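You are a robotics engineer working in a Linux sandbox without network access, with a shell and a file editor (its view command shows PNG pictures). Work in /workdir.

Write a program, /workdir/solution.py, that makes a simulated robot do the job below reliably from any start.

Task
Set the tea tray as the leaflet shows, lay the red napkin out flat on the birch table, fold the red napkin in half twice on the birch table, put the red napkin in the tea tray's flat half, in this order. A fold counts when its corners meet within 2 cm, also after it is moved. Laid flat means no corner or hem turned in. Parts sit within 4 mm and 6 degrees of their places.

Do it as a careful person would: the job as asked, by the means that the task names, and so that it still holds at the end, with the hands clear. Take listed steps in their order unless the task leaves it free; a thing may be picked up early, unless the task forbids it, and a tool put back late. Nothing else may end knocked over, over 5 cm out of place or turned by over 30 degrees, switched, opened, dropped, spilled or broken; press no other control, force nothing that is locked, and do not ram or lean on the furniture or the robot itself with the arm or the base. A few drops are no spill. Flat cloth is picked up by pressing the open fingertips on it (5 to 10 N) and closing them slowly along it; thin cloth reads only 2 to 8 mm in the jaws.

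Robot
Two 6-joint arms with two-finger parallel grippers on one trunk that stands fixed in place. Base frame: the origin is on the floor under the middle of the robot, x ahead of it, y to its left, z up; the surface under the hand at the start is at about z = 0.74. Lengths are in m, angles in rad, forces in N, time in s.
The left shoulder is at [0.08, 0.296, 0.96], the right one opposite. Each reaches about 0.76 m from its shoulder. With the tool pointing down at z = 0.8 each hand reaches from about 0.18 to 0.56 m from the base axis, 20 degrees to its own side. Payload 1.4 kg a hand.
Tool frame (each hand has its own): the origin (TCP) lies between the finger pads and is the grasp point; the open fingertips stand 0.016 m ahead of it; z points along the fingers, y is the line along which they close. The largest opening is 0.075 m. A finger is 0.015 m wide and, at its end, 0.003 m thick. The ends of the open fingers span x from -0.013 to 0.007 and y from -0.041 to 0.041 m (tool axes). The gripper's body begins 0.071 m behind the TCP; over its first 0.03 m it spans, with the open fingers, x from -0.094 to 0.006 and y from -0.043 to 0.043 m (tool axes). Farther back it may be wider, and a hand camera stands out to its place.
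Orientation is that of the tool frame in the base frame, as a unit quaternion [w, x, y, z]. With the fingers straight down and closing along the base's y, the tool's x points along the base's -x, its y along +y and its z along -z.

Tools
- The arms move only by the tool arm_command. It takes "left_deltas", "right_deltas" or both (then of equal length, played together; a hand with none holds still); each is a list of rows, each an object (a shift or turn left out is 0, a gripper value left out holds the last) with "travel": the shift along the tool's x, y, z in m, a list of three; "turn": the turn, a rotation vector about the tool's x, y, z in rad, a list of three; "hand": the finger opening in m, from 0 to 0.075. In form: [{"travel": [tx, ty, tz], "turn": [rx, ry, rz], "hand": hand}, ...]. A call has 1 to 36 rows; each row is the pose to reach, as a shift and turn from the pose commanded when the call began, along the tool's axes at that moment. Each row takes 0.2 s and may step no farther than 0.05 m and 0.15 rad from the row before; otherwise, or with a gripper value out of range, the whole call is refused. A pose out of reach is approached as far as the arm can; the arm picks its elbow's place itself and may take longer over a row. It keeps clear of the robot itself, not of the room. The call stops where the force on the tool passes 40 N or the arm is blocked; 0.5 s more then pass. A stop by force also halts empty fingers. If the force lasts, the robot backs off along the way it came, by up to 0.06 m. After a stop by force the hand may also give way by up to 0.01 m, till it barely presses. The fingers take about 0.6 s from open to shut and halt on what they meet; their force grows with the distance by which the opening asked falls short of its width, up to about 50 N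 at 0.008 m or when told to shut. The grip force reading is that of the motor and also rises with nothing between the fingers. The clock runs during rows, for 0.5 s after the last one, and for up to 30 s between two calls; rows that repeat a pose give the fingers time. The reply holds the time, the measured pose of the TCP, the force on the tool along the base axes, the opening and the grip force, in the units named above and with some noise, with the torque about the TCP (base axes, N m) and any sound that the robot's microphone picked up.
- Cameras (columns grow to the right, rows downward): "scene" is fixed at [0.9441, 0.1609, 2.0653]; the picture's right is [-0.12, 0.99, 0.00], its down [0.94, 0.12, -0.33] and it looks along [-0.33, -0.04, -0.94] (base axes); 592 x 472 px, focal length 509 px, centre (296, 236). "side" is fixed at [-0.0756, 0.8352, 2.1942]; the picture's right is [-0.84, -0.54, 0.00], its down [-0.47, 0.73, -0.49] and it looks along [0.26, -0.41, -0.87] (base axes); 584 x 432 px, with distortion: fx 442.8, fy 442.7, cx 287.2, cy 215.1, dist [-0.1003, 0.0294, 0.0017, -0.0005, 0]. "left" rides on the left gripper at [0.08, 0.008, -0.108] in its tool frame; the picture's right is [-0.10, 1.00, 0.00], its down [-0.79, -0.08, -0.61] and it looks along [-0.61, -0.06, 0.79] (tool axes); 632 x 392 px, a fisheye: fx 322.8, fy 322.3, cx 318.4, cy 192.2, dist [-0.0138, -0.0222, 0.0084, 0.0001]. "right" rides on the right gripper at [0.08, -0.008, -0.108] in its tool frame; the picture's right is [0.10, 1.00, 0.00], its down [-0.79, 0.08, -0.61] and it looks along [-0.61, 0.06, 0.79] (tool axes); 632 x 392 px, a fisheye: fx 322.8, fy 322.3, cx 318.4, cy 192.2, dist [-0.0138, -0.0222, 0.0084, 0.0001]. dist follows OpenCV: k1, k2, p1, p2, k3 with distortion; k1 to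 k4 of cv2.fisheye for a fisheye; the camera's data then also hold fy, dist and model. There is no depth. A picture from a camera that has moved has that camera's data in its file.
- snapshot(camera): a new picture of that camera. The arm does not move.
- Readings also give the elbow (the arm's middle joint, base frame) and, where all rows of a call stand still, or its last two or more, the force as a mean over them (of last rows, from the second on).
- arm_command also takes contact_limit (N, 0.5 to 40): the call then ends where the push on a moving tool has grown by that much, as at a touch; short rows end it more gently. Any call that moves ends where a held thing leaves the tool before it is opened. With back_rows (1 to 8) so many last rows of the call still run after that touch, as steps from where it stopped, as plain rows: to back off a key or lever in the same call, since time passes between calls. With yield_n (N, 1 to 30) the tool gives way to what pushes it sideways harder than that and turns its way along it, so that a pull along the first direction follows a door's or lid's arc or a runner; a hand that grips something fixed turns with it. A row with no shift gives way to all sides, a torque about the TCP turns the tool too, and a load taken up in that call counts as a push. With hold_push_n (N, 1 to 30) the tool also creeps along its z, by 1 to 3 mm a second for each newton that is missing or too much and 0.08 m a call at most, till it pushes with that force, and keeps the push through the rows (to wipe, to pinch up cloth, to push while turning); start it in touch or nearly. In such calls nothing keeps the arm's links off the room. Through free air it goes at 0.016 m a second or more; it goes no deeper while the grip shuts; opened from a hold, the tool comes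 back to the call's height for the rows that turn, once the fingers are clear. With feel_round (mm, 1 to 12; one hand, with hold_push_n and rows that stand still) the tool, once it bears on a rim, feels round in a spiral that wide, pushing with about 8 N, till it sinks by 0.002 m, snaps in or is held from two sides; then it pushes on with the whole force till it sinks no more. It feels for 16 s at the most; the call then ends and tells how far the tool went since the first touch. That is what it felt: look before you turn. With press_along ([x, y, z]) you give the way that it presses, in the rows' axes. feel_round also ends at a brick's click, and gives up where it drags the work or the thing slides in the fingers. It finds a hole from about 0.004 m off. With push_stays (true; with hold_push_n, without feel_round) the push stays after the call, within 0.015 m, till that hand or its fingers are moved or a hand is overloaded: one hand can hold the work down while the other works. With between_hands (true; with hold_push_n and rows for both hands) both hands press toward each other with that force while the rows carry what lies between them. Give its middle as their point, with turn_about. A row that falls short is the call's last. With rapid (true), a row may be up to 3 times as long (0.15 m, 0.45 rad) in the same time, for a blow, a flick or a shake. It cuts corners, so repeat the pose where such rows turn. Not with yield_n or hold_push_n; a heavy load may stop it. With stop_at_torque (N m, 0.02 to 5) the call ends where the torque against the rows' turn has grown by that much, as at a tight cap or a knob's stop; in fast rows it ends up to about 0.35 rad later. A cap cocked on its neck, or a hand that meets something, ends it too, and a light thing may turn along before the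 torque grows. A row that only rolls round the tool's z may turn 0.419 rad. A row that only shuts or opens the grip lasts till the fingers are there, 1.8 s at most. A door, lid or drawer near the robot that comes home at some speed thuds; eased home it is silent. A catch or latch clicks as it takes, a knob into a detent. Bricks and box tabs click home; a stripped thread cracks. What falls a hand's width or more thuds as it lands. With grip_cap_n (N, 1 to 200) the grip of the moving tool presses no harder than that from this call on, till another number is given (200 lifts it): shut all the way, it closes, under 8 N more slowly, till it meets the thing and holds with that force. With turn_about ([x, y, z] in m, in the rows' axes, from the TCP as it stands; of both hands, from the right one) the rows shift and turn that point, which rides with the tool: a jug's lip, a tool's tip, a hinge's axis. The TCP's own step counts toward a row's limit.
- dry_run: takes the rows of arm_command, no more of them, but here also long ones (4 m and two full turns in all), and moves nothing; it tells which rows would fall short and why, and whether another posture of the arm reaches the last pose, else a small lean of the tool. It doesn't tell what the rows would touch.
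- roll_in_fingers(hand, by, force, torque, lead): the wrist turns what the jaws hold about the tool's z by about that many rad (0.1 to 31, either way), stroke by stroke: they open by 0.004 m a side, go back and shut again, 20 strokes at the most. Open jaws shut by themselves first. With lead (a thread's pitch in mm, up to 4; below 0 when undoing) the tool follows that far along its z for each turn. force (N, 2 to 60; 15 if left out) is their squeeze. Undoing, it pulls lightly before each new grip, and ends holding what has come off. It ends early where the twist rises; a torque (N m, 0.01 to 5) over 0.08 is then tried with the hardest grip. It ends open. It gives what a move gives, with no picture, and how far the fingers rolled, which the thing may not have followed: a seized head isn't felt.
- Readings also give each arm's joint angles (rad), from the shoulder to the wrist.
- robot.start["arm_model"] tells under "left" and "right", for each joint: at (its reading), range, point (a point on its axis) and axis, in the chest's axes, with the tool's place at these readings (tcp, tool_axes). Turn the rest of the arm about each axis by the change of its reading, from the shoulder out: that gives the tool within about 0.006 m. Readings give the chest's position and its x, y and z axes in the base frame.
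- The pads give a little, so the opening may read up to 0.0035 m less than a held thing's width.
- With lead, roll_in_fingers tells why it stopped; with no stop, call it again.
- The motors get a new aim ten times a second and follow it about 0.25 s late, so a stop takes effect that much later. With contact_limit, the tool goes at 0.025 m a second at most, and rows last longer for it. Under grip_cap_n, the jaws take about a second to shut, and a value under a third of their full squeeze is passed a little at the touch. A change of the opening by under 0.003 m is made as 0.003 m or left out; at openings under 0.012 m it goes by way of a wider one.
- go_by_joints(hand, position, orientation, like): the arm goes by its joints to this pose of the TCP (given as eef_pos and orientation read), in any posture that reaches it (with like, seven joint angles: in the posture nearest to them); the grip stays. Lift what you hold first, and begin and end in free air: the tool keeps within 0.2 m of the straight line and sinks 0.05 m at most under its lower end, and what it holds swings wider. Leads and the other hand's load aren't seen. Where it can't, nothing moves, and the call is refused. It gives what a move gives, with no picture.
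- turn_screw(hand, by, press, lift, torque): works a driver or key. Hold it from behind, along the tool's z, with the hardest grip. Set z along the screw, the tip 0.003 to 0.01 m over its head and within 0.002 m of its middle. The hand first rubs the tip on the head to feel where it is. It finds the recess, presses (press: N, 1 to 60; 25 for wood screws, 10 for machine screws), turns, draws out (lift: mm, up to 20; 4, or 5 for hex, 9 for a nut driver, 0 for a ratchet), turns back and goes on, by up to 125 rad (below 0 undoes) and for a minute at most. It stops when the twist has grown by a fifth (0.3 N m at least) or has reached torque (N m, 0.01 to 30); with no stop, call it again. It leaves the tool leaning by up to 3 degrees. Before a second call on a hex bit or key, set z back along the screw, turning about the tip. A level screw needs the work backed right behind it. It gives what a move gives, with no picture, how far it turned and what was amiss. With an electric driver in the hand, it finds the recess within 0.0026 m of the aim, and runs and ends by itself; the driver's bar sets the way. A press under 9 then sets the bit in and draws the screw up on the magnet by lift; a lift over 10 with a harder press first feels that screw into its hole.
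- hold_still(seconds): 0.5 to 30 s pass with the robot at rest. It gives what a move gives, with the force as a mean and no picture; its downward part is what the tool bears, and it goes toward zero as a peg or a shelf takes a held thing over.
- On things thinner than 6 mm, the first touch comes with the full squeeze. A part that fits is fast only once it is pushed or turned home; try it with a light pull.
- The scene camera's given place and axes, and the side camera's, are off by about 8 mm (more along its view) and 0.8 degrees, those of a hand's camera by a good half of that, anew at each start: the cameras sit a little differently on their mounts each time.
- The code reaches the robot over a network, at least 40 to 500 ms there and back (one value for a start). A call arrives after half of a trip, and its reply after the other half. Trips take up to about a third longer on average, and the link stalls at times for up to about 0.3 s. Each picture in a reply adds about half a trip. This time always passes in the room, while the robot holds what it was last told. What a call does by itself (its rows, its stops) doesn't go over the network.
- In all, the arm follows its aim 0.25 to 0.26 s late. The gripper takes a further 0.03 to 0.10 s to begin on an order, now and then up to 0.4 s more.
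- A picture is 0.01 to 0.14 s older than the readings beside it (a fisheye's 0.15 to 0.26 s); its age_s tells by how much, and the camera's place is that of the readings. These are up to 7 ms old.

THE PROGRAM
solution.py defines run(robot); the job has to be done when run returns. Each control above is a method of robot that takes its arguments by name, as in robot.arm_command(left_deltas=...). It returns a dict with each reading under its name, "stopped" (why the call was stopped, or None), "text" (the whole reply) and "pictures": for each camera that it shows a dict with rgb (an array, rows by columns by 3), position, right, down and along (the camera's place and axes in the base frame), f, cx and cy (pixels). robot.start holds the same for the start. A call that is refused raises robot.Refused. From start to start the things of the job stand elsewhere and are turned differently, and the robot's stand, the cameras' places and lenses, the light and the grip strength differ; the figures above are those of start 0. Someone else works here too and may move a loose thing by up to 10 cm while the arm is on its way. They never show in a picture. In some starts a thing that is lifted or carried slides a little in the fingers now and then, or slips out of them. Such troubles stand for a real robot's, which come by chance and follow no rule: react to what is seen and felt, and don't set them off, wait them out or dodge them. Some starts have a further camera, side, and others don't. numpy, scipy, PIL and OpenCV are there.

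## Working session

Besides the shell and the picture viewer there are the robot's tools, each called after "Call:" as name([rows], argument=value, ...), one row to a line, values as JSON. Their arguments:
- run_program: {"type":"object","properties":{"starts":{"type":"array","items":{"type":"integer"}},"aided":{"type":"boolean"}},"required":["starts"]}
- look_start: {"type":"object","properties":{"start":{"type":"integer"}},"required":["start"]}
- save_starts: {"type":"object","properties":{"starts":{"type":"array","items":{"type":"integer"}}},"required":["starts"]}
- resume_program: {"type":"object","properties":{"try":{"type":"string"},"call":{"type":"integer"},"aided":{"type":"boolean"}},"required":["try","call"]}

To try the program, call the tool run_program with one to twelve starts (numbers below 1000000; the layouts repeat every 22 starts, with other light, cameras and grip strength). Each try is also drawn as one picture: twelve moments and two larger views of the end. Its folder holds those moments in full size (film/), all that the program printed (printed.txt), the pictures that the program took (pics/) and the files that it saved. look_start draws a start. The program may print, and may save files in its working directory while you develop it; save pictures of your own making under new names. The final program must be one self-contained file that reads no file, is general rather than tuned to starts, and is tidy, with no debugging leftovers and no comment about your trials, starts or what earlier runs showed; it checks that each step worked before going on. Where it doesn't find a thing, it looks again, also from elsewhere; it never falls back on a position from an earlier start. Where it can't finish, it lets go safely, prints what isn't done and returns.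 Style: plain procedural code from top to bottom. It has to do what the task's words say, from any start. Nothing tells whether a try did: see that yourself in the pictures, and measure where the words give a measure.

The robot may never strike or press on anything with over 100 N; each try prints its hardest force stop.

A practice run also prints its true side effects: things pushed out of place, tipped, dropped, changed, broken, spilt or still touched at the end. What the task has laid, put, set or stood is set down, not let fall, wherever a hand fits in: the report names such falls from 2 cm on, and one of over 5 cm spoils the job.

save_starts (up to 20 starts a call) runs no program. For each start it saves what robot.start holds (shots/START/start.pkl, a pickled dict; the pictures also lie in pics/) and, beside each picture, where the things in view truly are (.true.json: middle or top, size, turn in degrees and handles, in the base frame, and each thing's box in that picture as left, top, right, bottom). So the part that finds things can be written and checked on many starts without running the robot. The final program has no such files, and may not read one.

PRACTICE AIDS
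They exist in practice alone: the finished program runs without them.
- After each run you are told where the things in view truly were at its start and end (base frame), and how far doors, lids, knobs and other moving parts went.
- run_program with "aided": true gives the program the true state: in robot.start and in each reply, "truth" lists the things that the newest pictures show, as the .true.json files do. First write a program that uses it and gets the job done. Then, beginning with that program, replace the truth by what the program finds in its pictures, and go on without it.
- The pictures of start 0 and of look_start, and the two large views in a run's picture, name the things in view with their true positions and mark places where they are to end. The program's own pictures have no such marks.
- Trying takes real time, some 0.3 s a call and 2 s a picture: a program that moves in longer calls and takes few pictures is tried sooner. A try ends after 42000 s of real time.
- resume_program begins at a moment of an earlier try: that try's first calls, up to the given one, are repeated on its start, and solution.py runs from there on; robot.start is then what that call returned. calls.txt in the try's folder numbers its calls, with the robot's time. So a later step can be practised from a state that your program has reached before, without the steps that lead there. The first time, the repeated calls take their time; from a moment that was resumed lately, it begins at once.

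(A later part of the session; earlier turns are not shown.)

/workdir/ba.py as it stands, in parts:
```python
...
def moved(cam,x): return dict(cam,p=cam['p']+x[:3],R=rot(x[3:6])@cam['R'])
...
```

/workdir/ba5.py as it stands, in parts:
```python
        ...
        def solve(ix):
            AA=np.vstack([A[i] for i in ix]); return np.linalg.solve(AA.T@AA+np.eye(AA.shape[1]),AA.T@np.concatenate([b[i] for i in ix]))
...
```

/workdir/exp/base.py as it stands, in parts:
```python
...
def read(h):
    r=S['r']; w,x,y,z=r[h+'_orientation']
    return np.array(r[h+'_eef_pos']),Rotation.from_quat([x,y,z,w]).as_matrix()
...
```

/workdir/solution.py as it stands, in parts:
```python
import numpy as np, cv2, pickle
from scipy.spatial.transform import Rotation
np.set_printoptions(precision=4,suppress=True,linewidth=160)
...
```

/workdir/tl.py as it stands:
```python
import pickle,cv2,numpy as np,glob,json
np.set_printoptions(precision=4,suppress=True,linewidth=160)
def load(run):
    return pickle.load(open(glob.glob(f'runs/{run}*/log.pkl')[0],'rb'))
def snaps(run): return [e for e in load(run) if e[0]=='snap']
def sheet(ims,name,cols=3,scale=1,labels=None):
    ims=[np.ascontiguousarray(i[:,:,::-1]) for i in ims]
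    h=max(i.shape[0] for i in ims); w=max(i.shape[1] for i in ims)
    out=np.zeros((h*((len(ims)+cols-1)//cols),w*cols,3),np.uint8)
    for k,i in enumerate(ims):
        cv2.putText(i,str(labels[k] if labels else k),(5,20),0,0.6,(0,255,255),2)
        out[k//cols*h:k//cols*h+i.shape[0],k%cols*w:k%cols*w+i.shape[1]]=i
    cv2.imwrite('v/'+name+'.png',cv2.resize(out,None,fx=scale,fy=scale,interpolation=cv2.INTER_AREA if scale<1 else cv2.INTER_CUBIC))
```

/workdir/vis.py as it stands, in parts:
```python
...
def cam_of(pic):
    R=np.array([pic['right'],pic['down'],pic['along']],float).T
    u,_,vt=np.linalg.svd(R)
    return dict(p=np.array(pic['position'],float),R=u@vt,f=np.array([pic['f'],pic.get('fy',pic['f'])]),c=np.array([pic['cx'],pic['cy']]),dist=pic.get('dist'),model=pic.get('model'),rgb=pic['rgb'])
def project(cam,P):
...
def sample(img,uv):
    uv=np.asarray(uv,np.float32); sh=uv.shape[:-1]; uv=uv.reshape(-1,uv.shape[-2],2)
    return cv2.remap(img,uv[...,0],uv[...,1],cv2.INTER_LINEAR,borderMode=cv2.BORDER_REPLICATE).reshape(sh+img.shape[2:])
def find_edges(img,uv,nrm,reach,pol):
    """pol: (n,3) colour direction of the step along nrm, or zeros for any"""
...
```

```bash
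cd /workdir; for s in 3 25 47; do grep -v "^stopped" runs/007_start$s/dbg.txt | sed -E 's/ t [0-9.]+ right \[[^ ]* *[0-9.]+ +-[0-9.]+ +([0-9.]+) *\] err mm.* F \[.*, (.*)\] w/ z \1 Fz \2 w/' | tr '\n' ' ' | sed 's/TRIAL/\nT/g'; done; python3 -c "
from tl import *
ims=[]
for r in ('007_start3','007_start25'):
  s=snaps(r)
  ims+=[s[i][2]['rgb'][:280,130:500] for i in (0,1,2,4,5,6,8,9,10,11)]
sheet(ims,'a',5,0.85)"
```

```text
T 0.075 2 7 6 0.06 1 touch z 0.7575 Fz 0.8 w 0.075 0.1 pinch z 0.756 Fz 9.1 w 0.0024 11.6  z 0.8003 Fz -2.4 w 0.0024 10.8 [0.454, -0.411, 0.746] 
T 0.075 2 7 6 0.05 0 touch z 0.7563 Fz 1.9 w 0.0747 0.0 pinch z 0.7551 Fz 11.7 w 0.003 7.0  z 0.8021 Fz -3.3 w 0.0027 5.1 [0.448, -0.463, 0.802] 
T 0.075 3 7 6 0.04 0 touch z 0.757 Fz -0.6 w 0.075 0.0 pinch z 0.7557 Fz 10.0 w 0.003 9.7  z 0.8047 Fz -3.7 w 0.0027 7.6 [0.374, -0.252, 0.76] 
T 0.075 2 12 6 0.04 0 touch z 0.7588 Fz 2.5 w 0.075 0.0 pinch z 0.757 Fz 14.0 w 0.0024 11.5  z 0.8002 Fz -4.9 w 0.0024 9.3 [0.466, -0.447, 0.805] 
T 0.075 2 7 1 0.05 1 touch z 0.7578 Fz 2.0 w 0.075 0.0 pinch z 0.7553 Fz 9.8 w 0.0015 55.5  z 0.8022 Fz -3.8 w 0.0015 56.0 [0.433, -0.466, 0.803] 
T 0.055 2 7 6 0.06 1 touch z 0.7585 Fz -3.3 w 0.0552 0.1 pinch z 0.756 Fz 10.7 w 0.002 53.0  z 0.8025 Fz -3.1 w 0.002 52.7 [0.451, -0.41, 0.747] 
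T 0.055 2 7 6 0.05 0 touch z 0.757 Fz 0.5 w 0.0548 0.0 pinch z 0.7562 Fz 10.4 w 0.002 11.6  z 0.8015 Fz -3.4 w 0.002 11.3 [0.498, -0.464, 0.741] 
T 0.055 3 7 6 0.04 0 touch z 0.7577 Fz 1.8 w 0.0552 0.1 pinch z 0.7563 Fz 8.6 w 0.0016 54.0  z 0.8047 Fz -4.3 w 0.0016 53.9 [0.355, -0.272, 0.741] 
T 0.055 2 12 6 0.04 0 touch z 0.7567 Fz 0.8 w 0.0548 0.1 pinch z 0.7543 Fz 14.8 w 0.0028 15.1  z 0.7959 Fz -2.8 w 0.0024 14.4 [0.483, -0.465, 0.785] 
T 0.055 2 7 1 0.05 1 touch z 0.7635 Fz -2.7 w 0.0548 0.1 pinch z 0.7585 Fz 7.8 w 0.0012 55.7  z 0.8015 Fz -3.6 w 0.0012 56.1 [0.49, -0.46, 0.768] 
T 0.04 2 7 6 0.06 1 touch z 0.7573 Fz 2.2 w 0.0399 0.0 pinch z 0.7558 Fz 9.2 w 0.0018 53.7  z 0.8015 Fz -5.1 w 0.0018 52.8 [0.449, -0.422, 0.748] 
T 0.04 2 7 6 0.05 0 touch z 0.7568 Fz 0.6 w 0.0399 0.0 pinch z 0.7557 Fz 8.8 w 0.0018 55.7  z 0.8034 Fz -2.8 w 0.0018 56.0 [0.446, -0.475, 0.766] 
T 0.04 3 7 6 0.04 0 touch z 0.7577 Fz 1.1 w 0.0399 0.1 pinch z 0.7565 Fz 10.3 w 0.0015 50.1  z 0.8025 Fz -4.0 w 0.0015 51.0 [0.352, -0.246, 0.741] 
T 0.04 2 12 6 0.04 0 touch z 0.7597 Fz 2.1 w 0.0396 0.0 pinch z 0.7571 Fz 14.9 w 0.0 35.2  z 0.8018 Fz -0.7 w 0.0 34.5 [0.44, -0.484, 0.741] 
T 0.04 2 7 1 0.05 1 touch z 0.7579 Fz 1.2 w 0.0399 0.0 pinch z 0.756 Fz 10.0 w 0.0012 4.4  z 0.8003 Fz -1.2 w 0.0006 0.1 [0.439, -0.479, 0.741] 
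```

View /workdir/v/a.png

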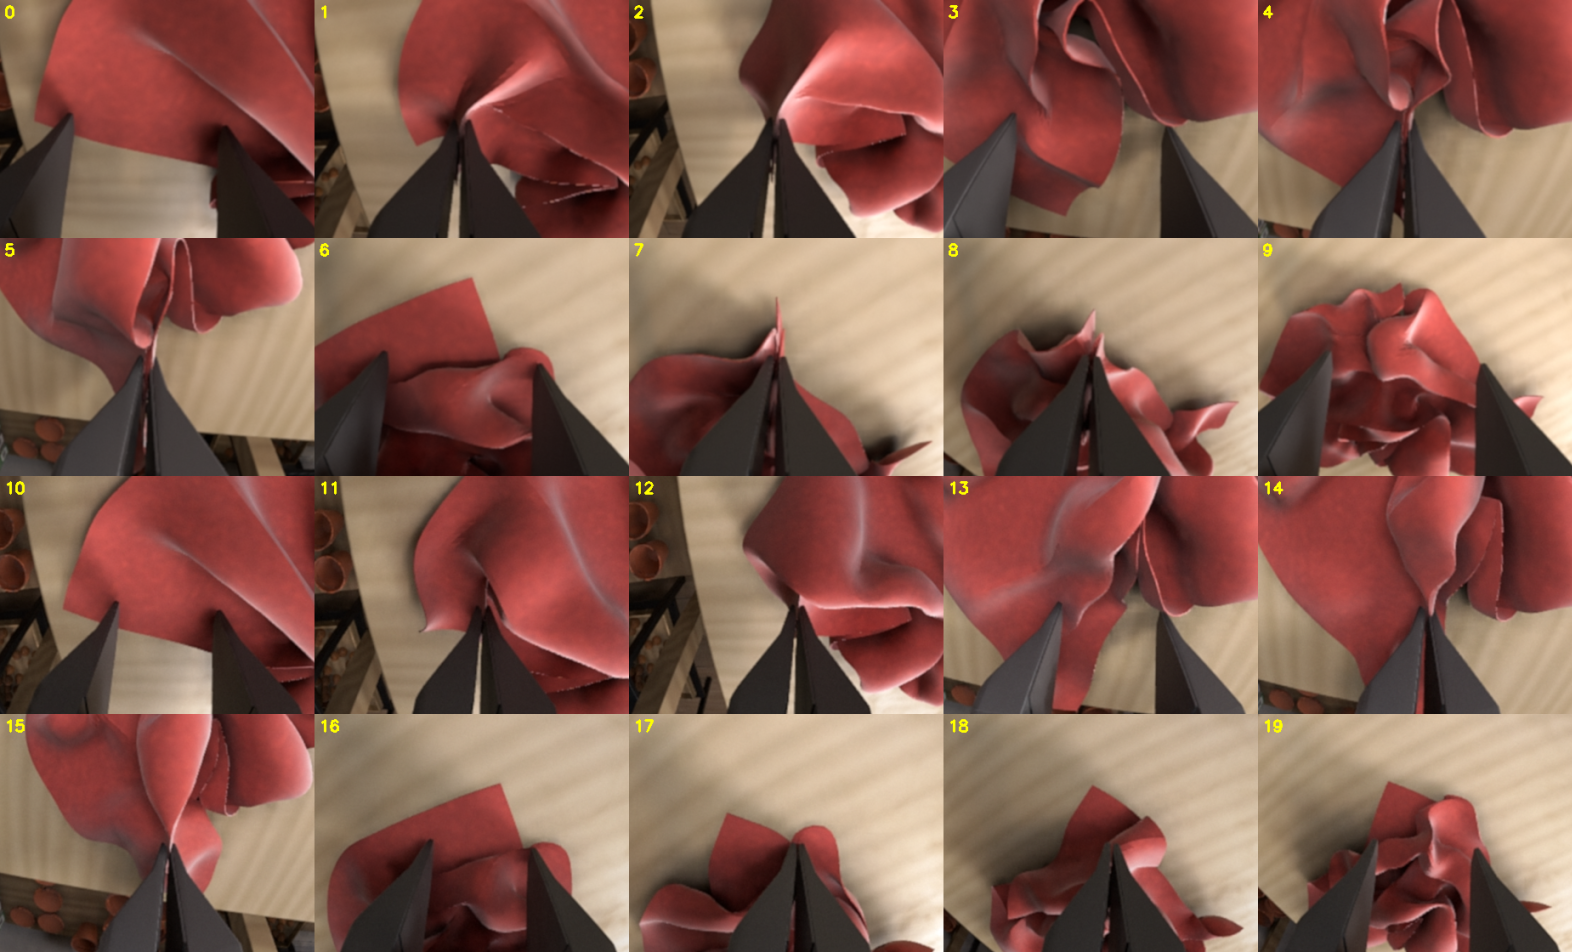

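```bash
cd /workdir
cat > fing.py <<'E'
from ba import *
ZS=np.linspace(.014,-.02,12)
def model(s,w=.075):
    P=[];N=[];T=[]
    t=(.016-ZS)/.036
    for g in(-1,1):
        o=np.c_[0*ZS+.007,g*(w/2+s[0]+s[1]*t+s[2]*t*t),ZS]; P.append(o);N.append(np.tile([0,g,0],(12,1)));T.append(np.gradient(o,axis=0))
        o=np.c_[s[3]+s[4]*t,g*(w/2+s[5]*0+0*t),ZS]; P.append(o);N.append(np.tile([0,-g,0],(12,1)));T.append(np.gradient(o,axis=0))
        P.append(np.array([[s[5],g*(w/2+.001+d),.016] for d in(-.0004,0,.0004)]));N.append(np.tile([.8,0,.6],(3,1)));T.append(np.tile([0,1.,0],(3,1)))
    return np.vstack(P),np.vstack(N).astype(float),np.vstack(T)
D=[]
for i in range(40):
    st=pickle.load(open(f'shots/{i}/start.pkl','rb'))
    for h in('left','right'):
        c=cam_of(st['pictures'][h]); w,x,y,z=st[h+'_orientation']; R=Rotation.from_quat([x,y,z,w]).as_matrix()
        D.append((h,dict(c,p=R.T@(c['p']-st[h+'_eef_pos']),R=R.T@c['R'])))
for h in('left','right'): print(h,np.mean([c['p'] for a,c in D if a==h],0),np.mean([c['R'] for a,c in D if a==h],0).T.ravel())
s=np.array([.003,.012,0,-.003,-.025,.007])
def normals(c,P,N,T):
    uv=project(c,P); t=project(c,P+T/np.linalg.norm(T,axis=1)[:,None]*1e-4)-uv; n=t[:,::-1]*[1,-1]; n/=np.linalg.norm(n,axis=1)[:,None]
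    return uv,n*np.sign(((project(c,P+N*1e-4)-uv)*n).sum(1))[:,None]
X=np.zeros((len(D),6))
for it in range(4):
    M=[]
    for k,(h,c) in enumerate(D):
        P,N,T=model(s); img=c['rgb'].astype(np.float32)
        if it<2:
            uv,n=normals(c,P,N,T); g=np.log(cv2.GaussianBlur(img.mean(2),(0,0),1.5)+20)
            d=np.array([(a,b,e) for a in np.arange(-.012,.0121,.001) for b in np.arange(-.012,.0121,.001) for e in np.arange(-.012,.0121,.003)])@c['R'].T
            u=project(c,P[None]-d[:,None]); sc=np.clip(sample(g,u+n*2)-sample(g,u-n*2),-.3,.3).sum(1); X[k]=np.r_[d[sc.argmax()],0,0,0]
        for reach in(5,3):
            uv,n=normals(moved(c,X[k]),P,N,T); off,stg=find_edges(img,uv,n,reach,np.tile([.33,.33,.33],(len(P),1))); q=uv+off[:,None]*n; ok=stg>6
            X[k]=least_squares(lambda x:np.r_[((project(moved(c,x),P)-q)*n).sum(1)[ok],x[:3]/.004*.3,x[3:]/.006*.3],X[k],loss='cauchy',f_scale=1,x_scale=.01).x
        M.append((q,n,ok))
    mean=np.median(X,0); X-=mean
    r=least_squares(lambda s:np.concatenate([((project(moved(c,x),model(s)[0])-q)*n).sum(1)[ok] for (h,c),x,(q,n,ok) in zip(D,X,M)]),s,loss='cauchy',x_scale=.01); s=r.x
    print(s,np.median(abs(r.fun)),mean,'sd',np.std(X[:,:3]@D[0][1]['R'],0))
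ims=[]
for (h,c),x in list(zip(D,X))[:10]:
    im=cv2.resize(c['rgb'][125:235,200:440],None,fx=2,fy=2,interpolation=cv2.INTER_CUBIC)
    for u in project(moved(c,x),model(s)[0]): cv2.circle(im,tuple(int(round(a)) for a in (u-[200,125])*2+.5),1,(0,255,0),-1)
    ims.append(im)
sheet(ims[:9],'a',3)
E
python3 fing.py
```

```text
left [ 0.08    0.0077 -0.1082] [-0.0968  0.9953  0.0001 -0.7872 -0.0765 -0.6119 -0.609  -0.0593  0.7909]
right [ 0.0798 -0.0078 -0.1083] [ 0.0983  0.9952 -0.0001 -0.7871  0.0777 -0.6119 -0.6089  0.0602  0.7909]
[ 0.0022  0.0015  0.0076 -0.0034 -0.0272  0.0049] 0.504066917756397 [ 0.0102  0.0002  0.0084 -0.0001 -0.0742  0.001 ] sd [0.0047 0.0036 0.0058]
[ 0.0019  0.0038  0.0035 -0.0047 -0.0269  0.0049] 0.3947331796100154 [ 0.0047  0.0001  0.0034 -0.0009 -0.0407  0.0002] sd [0.0035 0.0032 0.0055]
[ 0.0015  0.0044  0.0028 -0.0055 -0.0264  0.0047] 0.2695027692025058 [ 0.0002  0.     -0.0003 -0.0002  0.0011  0.0007] sd [0.0033 0.0027 0.0055]
[ 0.0014  0.0046  0.0027 -0.0056 -0.0262  0.0047] 0.2745636663780493 [-0.      0.0001 -0.0001 -0.0006  0.0002  0.0007] sd [0.0033 0.0027 0.0056]
```

View /workdir/v/a.png

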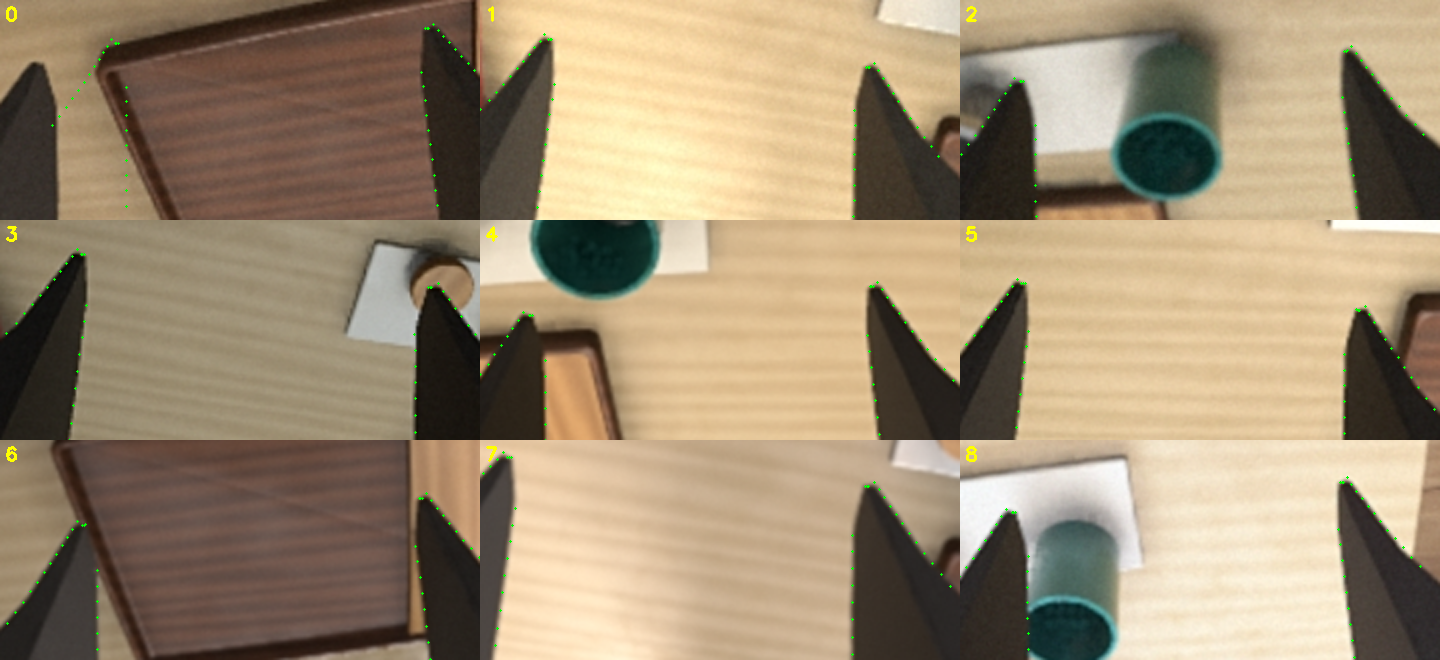

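```bash
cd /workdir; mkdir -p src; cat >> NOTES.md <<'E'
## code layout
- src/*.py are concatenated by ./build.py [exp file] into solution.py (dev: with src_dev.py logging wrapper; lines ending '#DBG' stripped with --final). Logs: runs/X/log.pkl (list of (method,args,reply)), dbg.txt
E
cat > src/a_base.py <<'E'
"""Set the tea tray, lay the napkin flat, fold it twice and put it in the tray.

Poses are 4 x 4 matrices in the base frame; lengths are in metres and angles in radians.
The dict `w` holds all that the program knows about the robot and the room.
"""
import cv2
import numpy as np
from scipy.spatial.transform import Rotation

HANDS = ("left", "right")
JOINTS = [0, 1, 3, 4, 5, 6]            # the readings list a seventh joint, which is rigid
TABLE_Z = 0.74
OPEN = 0.075
TIP = 0.016                            # the fingertips stand this far ahead of the TCP
UP = np.array([0.0, 0.0, 1.0])
DEG = np.pi / 180


# ---------------------------------------------------------------- geometry

def unit(v):
    v = np.asarray(v, float)
    return v / np.maximum(np.linalg.norm(v, axis=-1, keepdims=True), 1e-12)


def rot(v):
    """Rotation matrix of a rotation vector."""
    x, y, z = v
    angle = np.sqrt(x * x + y * y + z * z) + 1e-12
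    k = np.array([[0, -z, y], [z, 0, -x], [-y, x, 0]]) / angle
    return np.eye(3) + np.sin(angle) * k + (1 - np.cos(angle)) * k @ k


def rotvec(matrix):
    return Rotation.from_matrix(matrix).as_rotvec()


def pose(position=(0, 0, 0), turn=np.eye(3)):
    matrix = np.eye(4)
    matrix[:3, :3], matrix[:3, 3] = turn, position
    return matrix


def small_motion(x):
    return pose(x[:3], rot(x[3:6]))


def on_table(place):
    """Pose of a thing that lies on the table at (x, y, yaw)."""
    return pose((place[0], place[1], TABLE_Z), rot((0, 0, place[2])))


def inverse(matrix):
    return pose(-matrix[:3, :3].T @ matrix[:3, 3], matrix[:3, :3].T)


def apply(matrix, points):
    return np.asarray(points, float) @ matrix[:3, :3].T + matrix[:3, 3]


def shifted(matrix, by):
    return pose(matrix[:3, 3] + by, matrix[:3, :3])


def tool(azimuth, lean):
    """Tool axes: level fingers that point down, leaned by `lean` toward `azimuth`."""
    return rot((0, 0, azimuth)) @ rot((0, -lean, 0)) @ np.diag([-1.0, 1.0, -1.0])


def between(a, b, share):
    turn = rot(share * rotvec(b[:3, :3] @ a[:3, :3].T))
    return pose(a[:3, 3] + share * (b[:3, 3] - a[:3, 3]), turn @ a[:3, :3])


def apart(a, b):
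    """Distance and angle between two poses."""
    return np.linalg.norm(a[:3, 3] - b[:3, 3]), np.linalg.norm(rotvec(a[:3, :3] @ b[:3, :3].T))


# ---------------------------------------------------------------- the arms' kinematics

def forward(arm, q):
    """Tool pose and the joints' places for joint angles q."""
    turn, shift, places = np.eye(3), np.zeros(3), []
    for point, axis, angle in zip(arm["points"], arm["axes"], q - arm["at"]):
        places.append(turn @ point + shift)
        step = rot(turn @ axis * angle)
        turn, shift = step @ turn, step @ (shift - places[-1]) + places[-1]
    return pose(shift, turn) @ arm["tool"], np.array(places)


def make_arm(start, hand):
    """Link lengths and joint directions, from the model that the robot gives of itself."""
    model, chest = start["arm_model"][hand], np.array(start["chest position"])
    arm = {"points": np.array(model["point"])[JOINTS] + chest, "axes": unit(np.array(model["axis"])[JOINTS]),
           "at": np.array(model["at"])[JOINTS], "range": np.array(model["range"])[JOINTS],
           "tool": pose(model["tcp"] + chest, Rotation.from_matrix(np.transpose(model["tool_axes"])).as_matrix())}
    square = np.array([0, 0, np.pi / 2, 0, np.pi / 2, 0])
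    tip, places = forward(arm, square)
    axes = [rotvec(forward(arm, square + step)[0][:3, :3] @ tip[:3, :3].T) for step in np.eye(6)]
    wrist = np.array([places[4, 0], places[0, 1], places[5, 2]])
    fore = places[3] - places[2]
    arm.update(base=places[0], shoulder=places[1] - places[0], upper=places[2, 2] - places[1, 2],
               fore=np.hypot(fore[0], fore[2]), crank=np.arctan2(fore[2], fore[0]), link=wrist[0] - places[3, 0],
               wrist=apply(inverse(tip), wrist), signs=np.sign([axes[0][2], axes[4][2], axes[5][0]]))
    return arm


def solve_joints(arm, target):
    """Joint angles for a tool pose, and how far the nearest joint is from its end (below 0: out of reach)."""
    wrist = apply(target, arm["wrist"]) - arm["base"]
    swing = np.arctan2(wrist[1], wrist[0])
    back = rot((0, 0, -swing))
    axes, wrist = back @ target[:3, :3], back @ wrist
    pitch, yaw = np.arctan2(-axes[2, 2], axes[0, 2]), np.arcsin(np.clip(axes[1, 2], -1, 1))
    axes = rot((0, 0, -yaw)) @ rot((0, -pitch, 0)) @ axes
    out, _, high = wrist - arm["shoulder"] - arm["link"] * np.array([np.cos(pitch), 0, -np.sin(pitch)])
    cosine = (out ** 2 + high ** 2 - arm["upper"] ** 2 - arm["fore"] ** 2) / (2 * arm["upper"] * arm["fore"])
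    bend = np.arccos(np.clip(cosine, -1, 1))
    lift = np.arctan2(out, high) - np.arctan2(arm["fore"] * np.sin(bend), arm["upper"] + arm["fore"] * np.cos(bend))
    elbow = bend + arm["crank"]
    q = np.array([arm["signs"][0] * swing, lift, elbow, pitch - lift - elbow + np.pi / 2,
                  np.pi / 2 + arm["signs"][1] * yaw, arm["signs"][2] * np.arctan2(axes[2, 1], axes[1, 1])])
    stretch = (1 - cosine) * 2 - 0.04
    return q, min(np.min(q - arm["range"][:, 0]), np.min(arm["range"][:, 1] - q), stretch)


# Per arm: joint offsets (6), sag of the three lifting joints (3), the base's seat (6), the camera's seat (6).
ARM_SIGMA = np.r_[[0.05] * 6, [0.02] * 3, [0.003] * 3, [0.008] * 3, 0.0035, 0.0035, 0.006, [0.006] * 3]


def correction(arm, errors, q):
    """The motion that takes the tool from where it is read to where it is."""
    read, places = forward(arm, q)
    levers = np.linalg.norm(apply(read, (-0.04, 0, -0.15))[:2] - places[1:4, :2], axis=1) - (0.3, 0.3, 0.06)
    offsets = errors[:6] + np.r_[0, errors[6:9] * levers * 3, 0, 0]
    seat = pose(arm["base"]) @ small_motion(errors[9:15]) @ pose(-arm["base"])
    return seat @ forward(arm, q + offsets)[0] @ inverse(read)


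def as_read(w, hand, target):
    """The pose that the arm will read when its tool truly is at `target`."""
    arm, read = w["arms"][hand], target
    for _ in range(3):
        read = inverse(correction(arm, w["errors"][hand], solve_joints(arm, read)[0])) @ target
    return read


def joint_room(w, hand, target):
    return solve_joints(w["arms"][hand], as_read(w, hand, target))[1]


def joints_now(w, hand):
    return np.array(w["reading"][hand + "_joint angles"])[JOINTS]


def read_pose(w, hand):
    s, x, y, z = w["reading"][hand + "_orientation"]
    return pose(w["reading"][hand + "_eef_pos"], Rotation.from_quat([x, y, z, s]).as_matrix())


def hand_pose(w, hand):
    return correction(w["arms"][hand], w["errors"][hand], joints_now(w, hand)) @ read_pose(w, hand)


def opening(w, hand):
    return w["reading"][hand + "_width"]


# ---------------------------------------------------------------- moving

def play(w, paths, grips=None, **options):
    """Run rows of tool poses, one list per hand; `grips` holds an opening, or one per row. True if all ran."""
    count = max(len(path) for path in paths.values())
    for first in range(0, count, 36):
        rows = {}
        for hand, path in paths.items():
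            rows[hand + "_deltas"] = []
            origin = inverse(w["commanded"][hand])
            for index in range(first, min(first + 36, count)):
                w["commanded"][hand] = as_read(w, hand, path[min(index, len(path) - 1)])
                step = origin @ w["commanded"][hand]
                row = {"travel": step[:3, 3].tolist(), "turn": rotvec(step[:3, :3]).tolist()}
                if grips and hand in grips:
                    row["hand"] = float(np.clip(np.broadcast_to(grips[hand], count)[index], 0, OPEN))
                rows[hand + "_deltas"].append(row)
        w["reading"] = w["robot"].arm_command(**rows, **options)
        cut_short = bool(w["reading"]["stopped"]) or "out of reach" in w["reading"]["text"]
        if cut_short or "hold_push_n" in options:
            for hand in paths:
                w["commanded"][hand] = read_pose(w, hand)
        if cut_short:
            return False
    return True


def aim(w, hand):
    """Where the tool has been told to be."""
    arm, commanded = w["arms"][hand], w["commanded"][hand]
    return correction(arm, w["errors"][hand], solve_joints(arm, commanded)[0]) @ commanded


def rows_along(routes, speed):
    """Rows that lead each hand through its list of poses, in step, with a soft start and end."""
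    legs = [max(max(apart(a, b)[0] / speed, apart(a, b)[1] / min(0.6, 5 * speed)) for a, b in pairs) + 1e-6
            for pairs in zip(*[zip(route, route[1:]) for route in routes.values()])]
    marks = np.r_[0, np.cumsum(legs)]
    count = int(np.ceil(marks[-1] / 0.2))
    pace = np.r_[0.5, np.ones(count - 1), 0.5] if count > 1 else np.ones(1)
    steps = np.interp(np.cumsum(pace) / pace.sum() * marks[-1], marks, np.arange(len(marks)))
    legs = np.minimum(steps.astype(int), len(legs) - 1)
    return {hand: [between(route[leg], route[leg + 1], step - leg) for step, leg in zip(steps, legs)]
            for hand, route in routes.items()}


def move_hands(w, routes, speed=0.2, grips=None, rest=0, **options):
    """Move one or both hands through their lists of poses."""
    paths = rows_along({hand: [aim(w, hand)] + list(route) for hand, route in routes.items()}, speed)
    return play(w, {hand: path + path[-1:] * rest for hand, path in paths.items()}, grips, **options)


def move(w, hand, *route, speed=0.2, grip=None, rest=0, **options):
    return move_hands(w, {hand: route}, speed, None if grip is None else {hand: grip}, rest, **options)


def settle(w, targets, within=0.001, tries=3):
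    """Take up what friction leaves between the hands and their targets."""
    for _ in range(tries):
        off = {hand: apart(hand_pose(w, hand), target) for hand, target in targets.items()}
        late = [hand for hand in targets if off[hand][0] > within or off[hand][1] > 15 * within]
        if not late:
            break
        for hand in late:
            w["commanded"][hand] = read_pose(w, hand)
        move_hands(w, {hand: [targets[hand]] for hand in late}, speed=0.05, rest=1)


def set_grip(w, hand, width, rows=2, **options):
    return play(w, {hand: [aim(w, hand)] * rows}, {hand: width}, **options)


def make_world(robot):
    w = {"robot": robot, "reading": robot.start, "arms": {hand: make_arm(robot.start, hand) for hand in HANDS},
         "errors": {hand: np.zeros(len(ARM_SIGMA)) for hand in HANDS},
         "fixed": [name for name in robot.start["pictures"] if name not in HANDS]}
    w["errors"].update({name: np.zeros(6) for name in w["fixed"]})
    w["commanded"] = {hand: read_pose(w, hand) for hand in HANDS}
    w["mounts"] = {hand: inverse(read_pose(w, hand)) @ stated_pose(robot.start["pictures"][hand]) for hand in HANDS}
    return w

E
cat > src/b_vision.py <<'E'

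# ---------------------------------------------------------------- cameras

def stated_pose(picture):
    axes = np.transpose([picture["right"], picture["down"], picture["along"]])
    return pose(picture["position"], Rotation.from_matrix(axes).as_matrix())


def take(w, name):
    """A new picture, with its lens and what is needed to work out where it was taken from."""
    picture = w["robot"].snapshot(camera=name)["pictures"][name]
    view = {"name": name, "rgb": picture["rgb"].astype(np.float32), "stated": stated_pose(picture),
            "focal": np.array([picture["f"], picture.get("fy", picture["f"])]),
            "centre": np.array([picture["cx"], picture["cy"]]) - 0.5,
            "dist": picture.get("dist"), "fisheye": picture.get("model") == "fisheye",
            "joints": {hand: joints_now(w, hand) for hand in HANDS},
            "openings": {hand: opening(w, hand) for hand in HANDS}}
    view["pose"] = camera_pose(w, view, w["errors"][name])
    view["free"] = free_area(w, view)
    return view


def camera_pose(w, view, errors):
    name = view["name"]
    if name in HANDS:
        return correction(w["arms"][name], errors, view["joints"][name]) @ view["stated"] @ small_motion(errors[15:])
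    return view["stated"] @ small_motion(errors)


def lens(view, local):
    """Pixels of points that are given in the camera's own axes."""
    x, y, z = local[..., 0], local[..., 1], local[..., 2]
    k = view["dist"]
    if view["fisheye"]:
        radius = np.hypot(x, y) + 1e-12
        angle = np.arctan2(radius, z)
        a2 = np.minimum(angle * angle, 2.2)
        scale = angle * (1 + a2 * (k[0] + a2 * (k[1] + a2 * (k[2] + a2 * k[3])))) / radius
        x, y = x * scale, y * scale
    else:
        x, y = x / np.maximum(z, 0.01), y / np.maximum(z, 0.01)
        if k is not None:
            r2 = np.minimum(x * x + y * y, 1.5)
            scale = 1 + r2 * (k[0] + r2 * (k[1] + r2 * k[4]))
            x, y = (x * scale + 2 * k[2] * x * y + k[3] * (r2 + 2 * x * x),
                    y * scale + 2 * k[3] * x * y + k[2] * (r2 + 2 * y * y))
    return np.stack([x, y], -1) * view["focal"] + view["centre"]


def project(view, points, camera=None):
    return lens(view, apply(inverse(view["pose"] if camera is None else camera), points))


def sample(image, pixels):
    """Image values at any array of pixels; zero outside the picture."""
    shape = pixels.shape[:-1]
    flat = np.clip(pixels.reshape(-1, 2), -9, 9999).astype(np.float32)
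    grid = np.vstack([flat, np.zeros((1000 - len(flat) % 1000, 2), np.float32)]).reshape(-1, 1000, 2)
    values = cv2.remap(image, grid, None, cv2.INTER_LINEAR)
    return values.reshape((-1,) + image.shape[2:])[:len(flat)].reshape(shape + image.shape[2:])


def box_corners(xs, ys, zs):
    return np.array([(x, y, z) for x in xs for y in ys for z in zs], float)


def hand_solids(width):
    """Convex pieces of the gripper in the tool frame: two fingers, the body, the camera on its stalk."""
    fingers = [np.vstack([box_corners((-0.006, 0.007), (inner, inner + side * 0.003), (TIP,)),
                          box_corners((-0.032, 0.007), (inner, inner + side * 0.009), (-0.02,)),
                          box_corners((-0.088, 0.007), (inner, inner + side * 0.027), (-0.062,))])
               for side, inner in ((-1, -width / 2), (1, width / 2))]
    pieces = [finger[part] for finger in fingers for part in (slice(0, 8), slice(4, 12))]
    return pieces + [box_corners((-0.094, 0.008), (-0.05, 0.05), (-0.062, -0.1))]


def paint_out(mask, view, camera, points):
    """Clear from a mask the picture of a convex solid."""
    shares = np.linspace(0, 1, 6)[:, None, None, None]
    local = apply(inverse(camera), (points[:, None] * shares + points[None] * (1 - shares)).reshape(-1, 3))
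    local = local[local[:, 2] > 0.005]
    if len(local):
        cv2.fillConvexPoly(mask, cv2.convexHull(np.clip(lens(view, local), -3000, 3000).astype(np.int32)), 0)


def free_area(w, view):
    """1 where the picture shows the room, 0 where the robot or the lens's rim is in the way."""
    mask = np.ones(view["rgb"].shape[:2], np.uint8)
    if view["fisheye"]:
        rows, columns = np.indices(mask.shape)
        mask[np.hypot(columns - view["centre"][0], rows - view["centre"][1]) > view["focal"][0]] = 0
    for hand in HANDS:
        tip, places = forward(w["arms"][hand], view["joints"][hand] + w["errors"][hand][:6])
        if hand == view["name"]:
            for solid in hand_solids(view["openings"][hand]):
                paint_out(mask, view, w["mounts"][hand] @ small_motion(w["errors"][hand][15:]), solid)
            continue
        stalk = box_corners((0.0, 0.105), (-0.022, 0.022), (-0.1, -0.135))
        for solid in hand_solids(view["openings"][hand]) + [stalk]:
            paint_out(mask, view, view["pose"], apply(tip, solid))
        ball = 0.05 * unit(box_corners((-1, 0, 1), (-1, 0, 1), (-1, 0, 1)))[::2]
        chain = np.vstack([places[1:], apply(tip, (-0.044, 0, -0.1))])
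        for a, b in zip(chain, chain[1:]):
            paint_out(mask, view, view["pose"], np.vstack([a + ball, b + ball]))
    margin = 9 if view["name"] in HANDS else 5
    return cv2.erode(mask, np.ones((margin, margin), np.uint8), borderValue=0).astype(np.float32)


# ---------------------------------------------------------------- fitting outlines to pictures
# An outline is an array with one row per point: place (3), direction of the edge (3), outward
# direction (3), and the colour step that is expected on going outward (3; zeros for any step).

ANY = (0, 0, 0)
BRIGHTER = np.array([0.5, 0.5, 0.0])


def outline_of(points, along, outward, step):
    return np.hstack([np.broadcast_to(np.asarray(a, float), np.shape(points)) for a in (points, along, outward, step)])


def edge(a, b, outward, step, count=24):
    return outline_of(np.linspace(a, b, count), unit(np.subtract(b, a)), outward, step)


def spokes(count):
    angles = np.arange(count) * 2 * np.pi / count
    return np.stack([np.cos(angles), np.sin(angles), 0 * angles], 1)


def ring(centre, radius, step, count=40):
    outward = spokes(count)
    return outline_of(centre + radius * outward, outward[:, [1, 0, 2]] * (-1, 1, 0), outward, step)


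def placed(matrix, outline):
    turn = matrix[:3, :3].T
    return np.hstack([apply(matrix, outline[:, :3]), outline[:, 3:6] @ turn, outline[:, 6:9] @ turn, outline[:, 9:]])


def in_picture(view, camera, outline):
    """Pixels of an outline, and its outward normals in the picture."""
    points = outline[:, :3]
    pixels, ahead, outside = project(view, [points, points + 1e-4 * outline[:, 3:6], points + 1e-4 * outline[:, 6:9]],
                                     camera)
    normals = unit((ahead - pixels)[:, ::-1] * (1, -1))
    return pixels, normals * np.where(np.sum((outside - pixels) * normals, 1) < 0, -1, 1)[:, None]


def step_strength(steps, expected):
    """How well colour steps (points, ..., 3) agree with the steps expected at those points."""
    expected = expected.reshape((len(expected),) + (1,) * (steps.ndim - 2) + (3,))
    return np.where(expected.any(-1), np.sum(steps * expected, -1), np.linalg.norm(steps, axis=-1) / 1.7)


def find_edges(image, pixels, normals, expected, reach):
    """Offsets along the normals to the best edges within `reach` pixels, and the edges' strengths."""
    offsets = np.arange(-reach - 1.5, reach + 1.51, 0.5)
    line = pixels[:, None] + offsets[None, :, None] * normals[:, None]
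    sideways = (normals[:, ::-1] * (1, -1))[:, None]
    profile = sample(image, np.array([line - sideways, line, line + sideways])).mean(0)
    strength, offsets = step_strength(profile[:, 4:] - profile[:, :-4], expected), offsets[3:-3]
    before, here, after = strength[:, :-2], strength[:, 1:-1], strength[:, 2:]
    merit = np.where((here >= before) & (here > after), np.sqrt(np.maximum(here, 0)), 0)
    best = np.arange(len(pixels)), np.argmax(merit * np.exp(-0.5 * (offsets / (0.8 * reach)) ** 2), 1)
    bend = np.minimum(before[best] - 2 * here[best] + after[best], -1e-6)
    fine = np.clip(0.25 * (before[best] - after[best]) / bend, -0.25, 0.25)
    return offsets[best[1]] + fine, merit[best] ** 2


def fit(x, sigma, models, reaches, expected=None):
    """Adjust parameters x until outlines lie on the edges in their pictures.

    Each model is (view, indices of the parameters it uses, function of x that gives the camera's pose, the
    outline and which of its points can be seen). Returns x, its covariance, and for each model which points
    were looked for and which of them were found.
    """
    expected = x if expected is None else expected
    for reach in reaches:
        systems = []
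        for view, used, model in models:
            camera, outline, seen = model(x)
            pixels, normals = in_picture(view, camera, outline)
            seen = seen & (sample(view["free"], pixels) > 0.99)
            offsets, strengths = find_edges(view["rgb"], pixels, normals, outline[:, 9:], reach)
            slopes = np.zeros((len(pixels), len(x)))
            for index in used:
                camera, outline, _ = model(x + 1e-6 * (np.arange(len(x)) == index))
                slopes[:, index] = np.sum((project(view, outline[:, :3], camera) - pixels) * normals, 1) / 1e-6
            systems.append((slopes, offsets, seen * np.clip((strengths - 3) / 12, 0, 1), seen))
        slopes, offsets, weights, _ = (np.concatenate(part) for part in zip(*systems))
        change = np.zeros(len(x))
        for spread in (0.7, 0.45, 0.3, 0.2, 0.2):
            trust = weights / (1 + ((offsets - slopes @ change) / (spread * reach)) ** 2) ** 2
            normal = slopes.T @ (slopes * trust[:, None]) + np.diag(sigma ** -2.0)
            change = np.linalg.solve(normal, slopes.T @ (offsets * trust) + (expected - x) / sigma ** 2)
        x = x + change
    found = [(seen, (weights > 0.25) & (np.abs(offsets - slopes @ change) < 0.9))
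             for slopes, offsets, weights, seen in systems]
    return x, np.linalg.inv(normal), found


def agreement(found):
    """The share of the points looked for that were found, and their number."""
    hits = sum(int(good.sum()) for _, good in found)
    return hits / max(1, sum(int(seen.sum()) for seen, _ in found)), hits


def match_scores(view, outline, candidates, blur, camera=None):
    """How well an outline fits at each set of candidate points (candidates, points, 3)."""
    camera = view["pose"] if camera is None else camera
    image = np.log(cv2.GaussianBlur(view["rgb"], (0, 0), blur) + 20)
    normals = 1.3 * blur * in_picture(view, camera, outline)[1]
    pixels = project(view, candidates, camera)
    steps = sample(image, pixels + normals) - sample(image, pixels - normals)
    strength = np.clip(step_strength(steps.swapaxes(0, 1), outline[:, 9:]).T, -0.1, 0.25)
    free = cv2.erode(view["free"], np.ones((int(2 * blur) + 1,) * 2, np.uint8), borderValue=0)
    return np.sum(strength * sample(free, pixels), 1)


def grid(*ranges):
    """All combinations of values from -limit to limit, for ranges given as (limit, step)."""
    axes = [np.arange(-round(limit / step), round(limit / step) + 1) * step for limit, step in ranges]
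    return np.stack(np.meshgrid(*axes, indexing="ij"), -1).reshape(-1, len(ranges))


def top_view(view, image, xs, ys, height=0.0):
    """An image of a view redrawn on a level plane; rows run along xs and columns along ys."""
    x, y = np.meshgrid(xs, ys, indexing="ij")
    return sample(image, project(view, np.stack([x, y, np.full_like(x, TABLE_Z + height)], -1)))

E
cat > src/c_room.py <<'E'

# ---------------------------------------------------------------- table, drying board and tray

TABLE = np.array([0.39, 0.59])             # half sizes
BOARD = np.array([0.04, 0.25])
TRAY = np.array([0.11, 0.185])
BOARD_TOP = 0.008
TRAY_FLOOR, TRAY_INSERT, TRAY_RIM = 0.005, 0.014, 0.022
TRAY_INSIDE = np.array([0.103, 0.179])
INSERT_EDGE = 0.0254                       # the flat half lies to the right of this line
RECESSES = {"mint tea tin": (0.0508, 0.1398, 0.0247), "sugar pot": (0.0508, 0.0606, 0.0218),
            "tea cup": (-0.0529, 0.1042, 0.029)}
FURNITURE = ("table", "board", "tray")


def box_outline(half, height, eye, step, counts, inset):
    """The silhouette of a flat box: its foot on the sides that face the eye, its top on the others."""
    edges = []
    for axis in (0, 1):
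        for side in (-1, 1):
            outward, along = side * np.eye(3)[axis], np.eye(3)[1 - axis] * (half[1 - axis] - inset)
            middle = outward * half[axis] + UP * (0 if side * eye[axis] > half[axis] else height)
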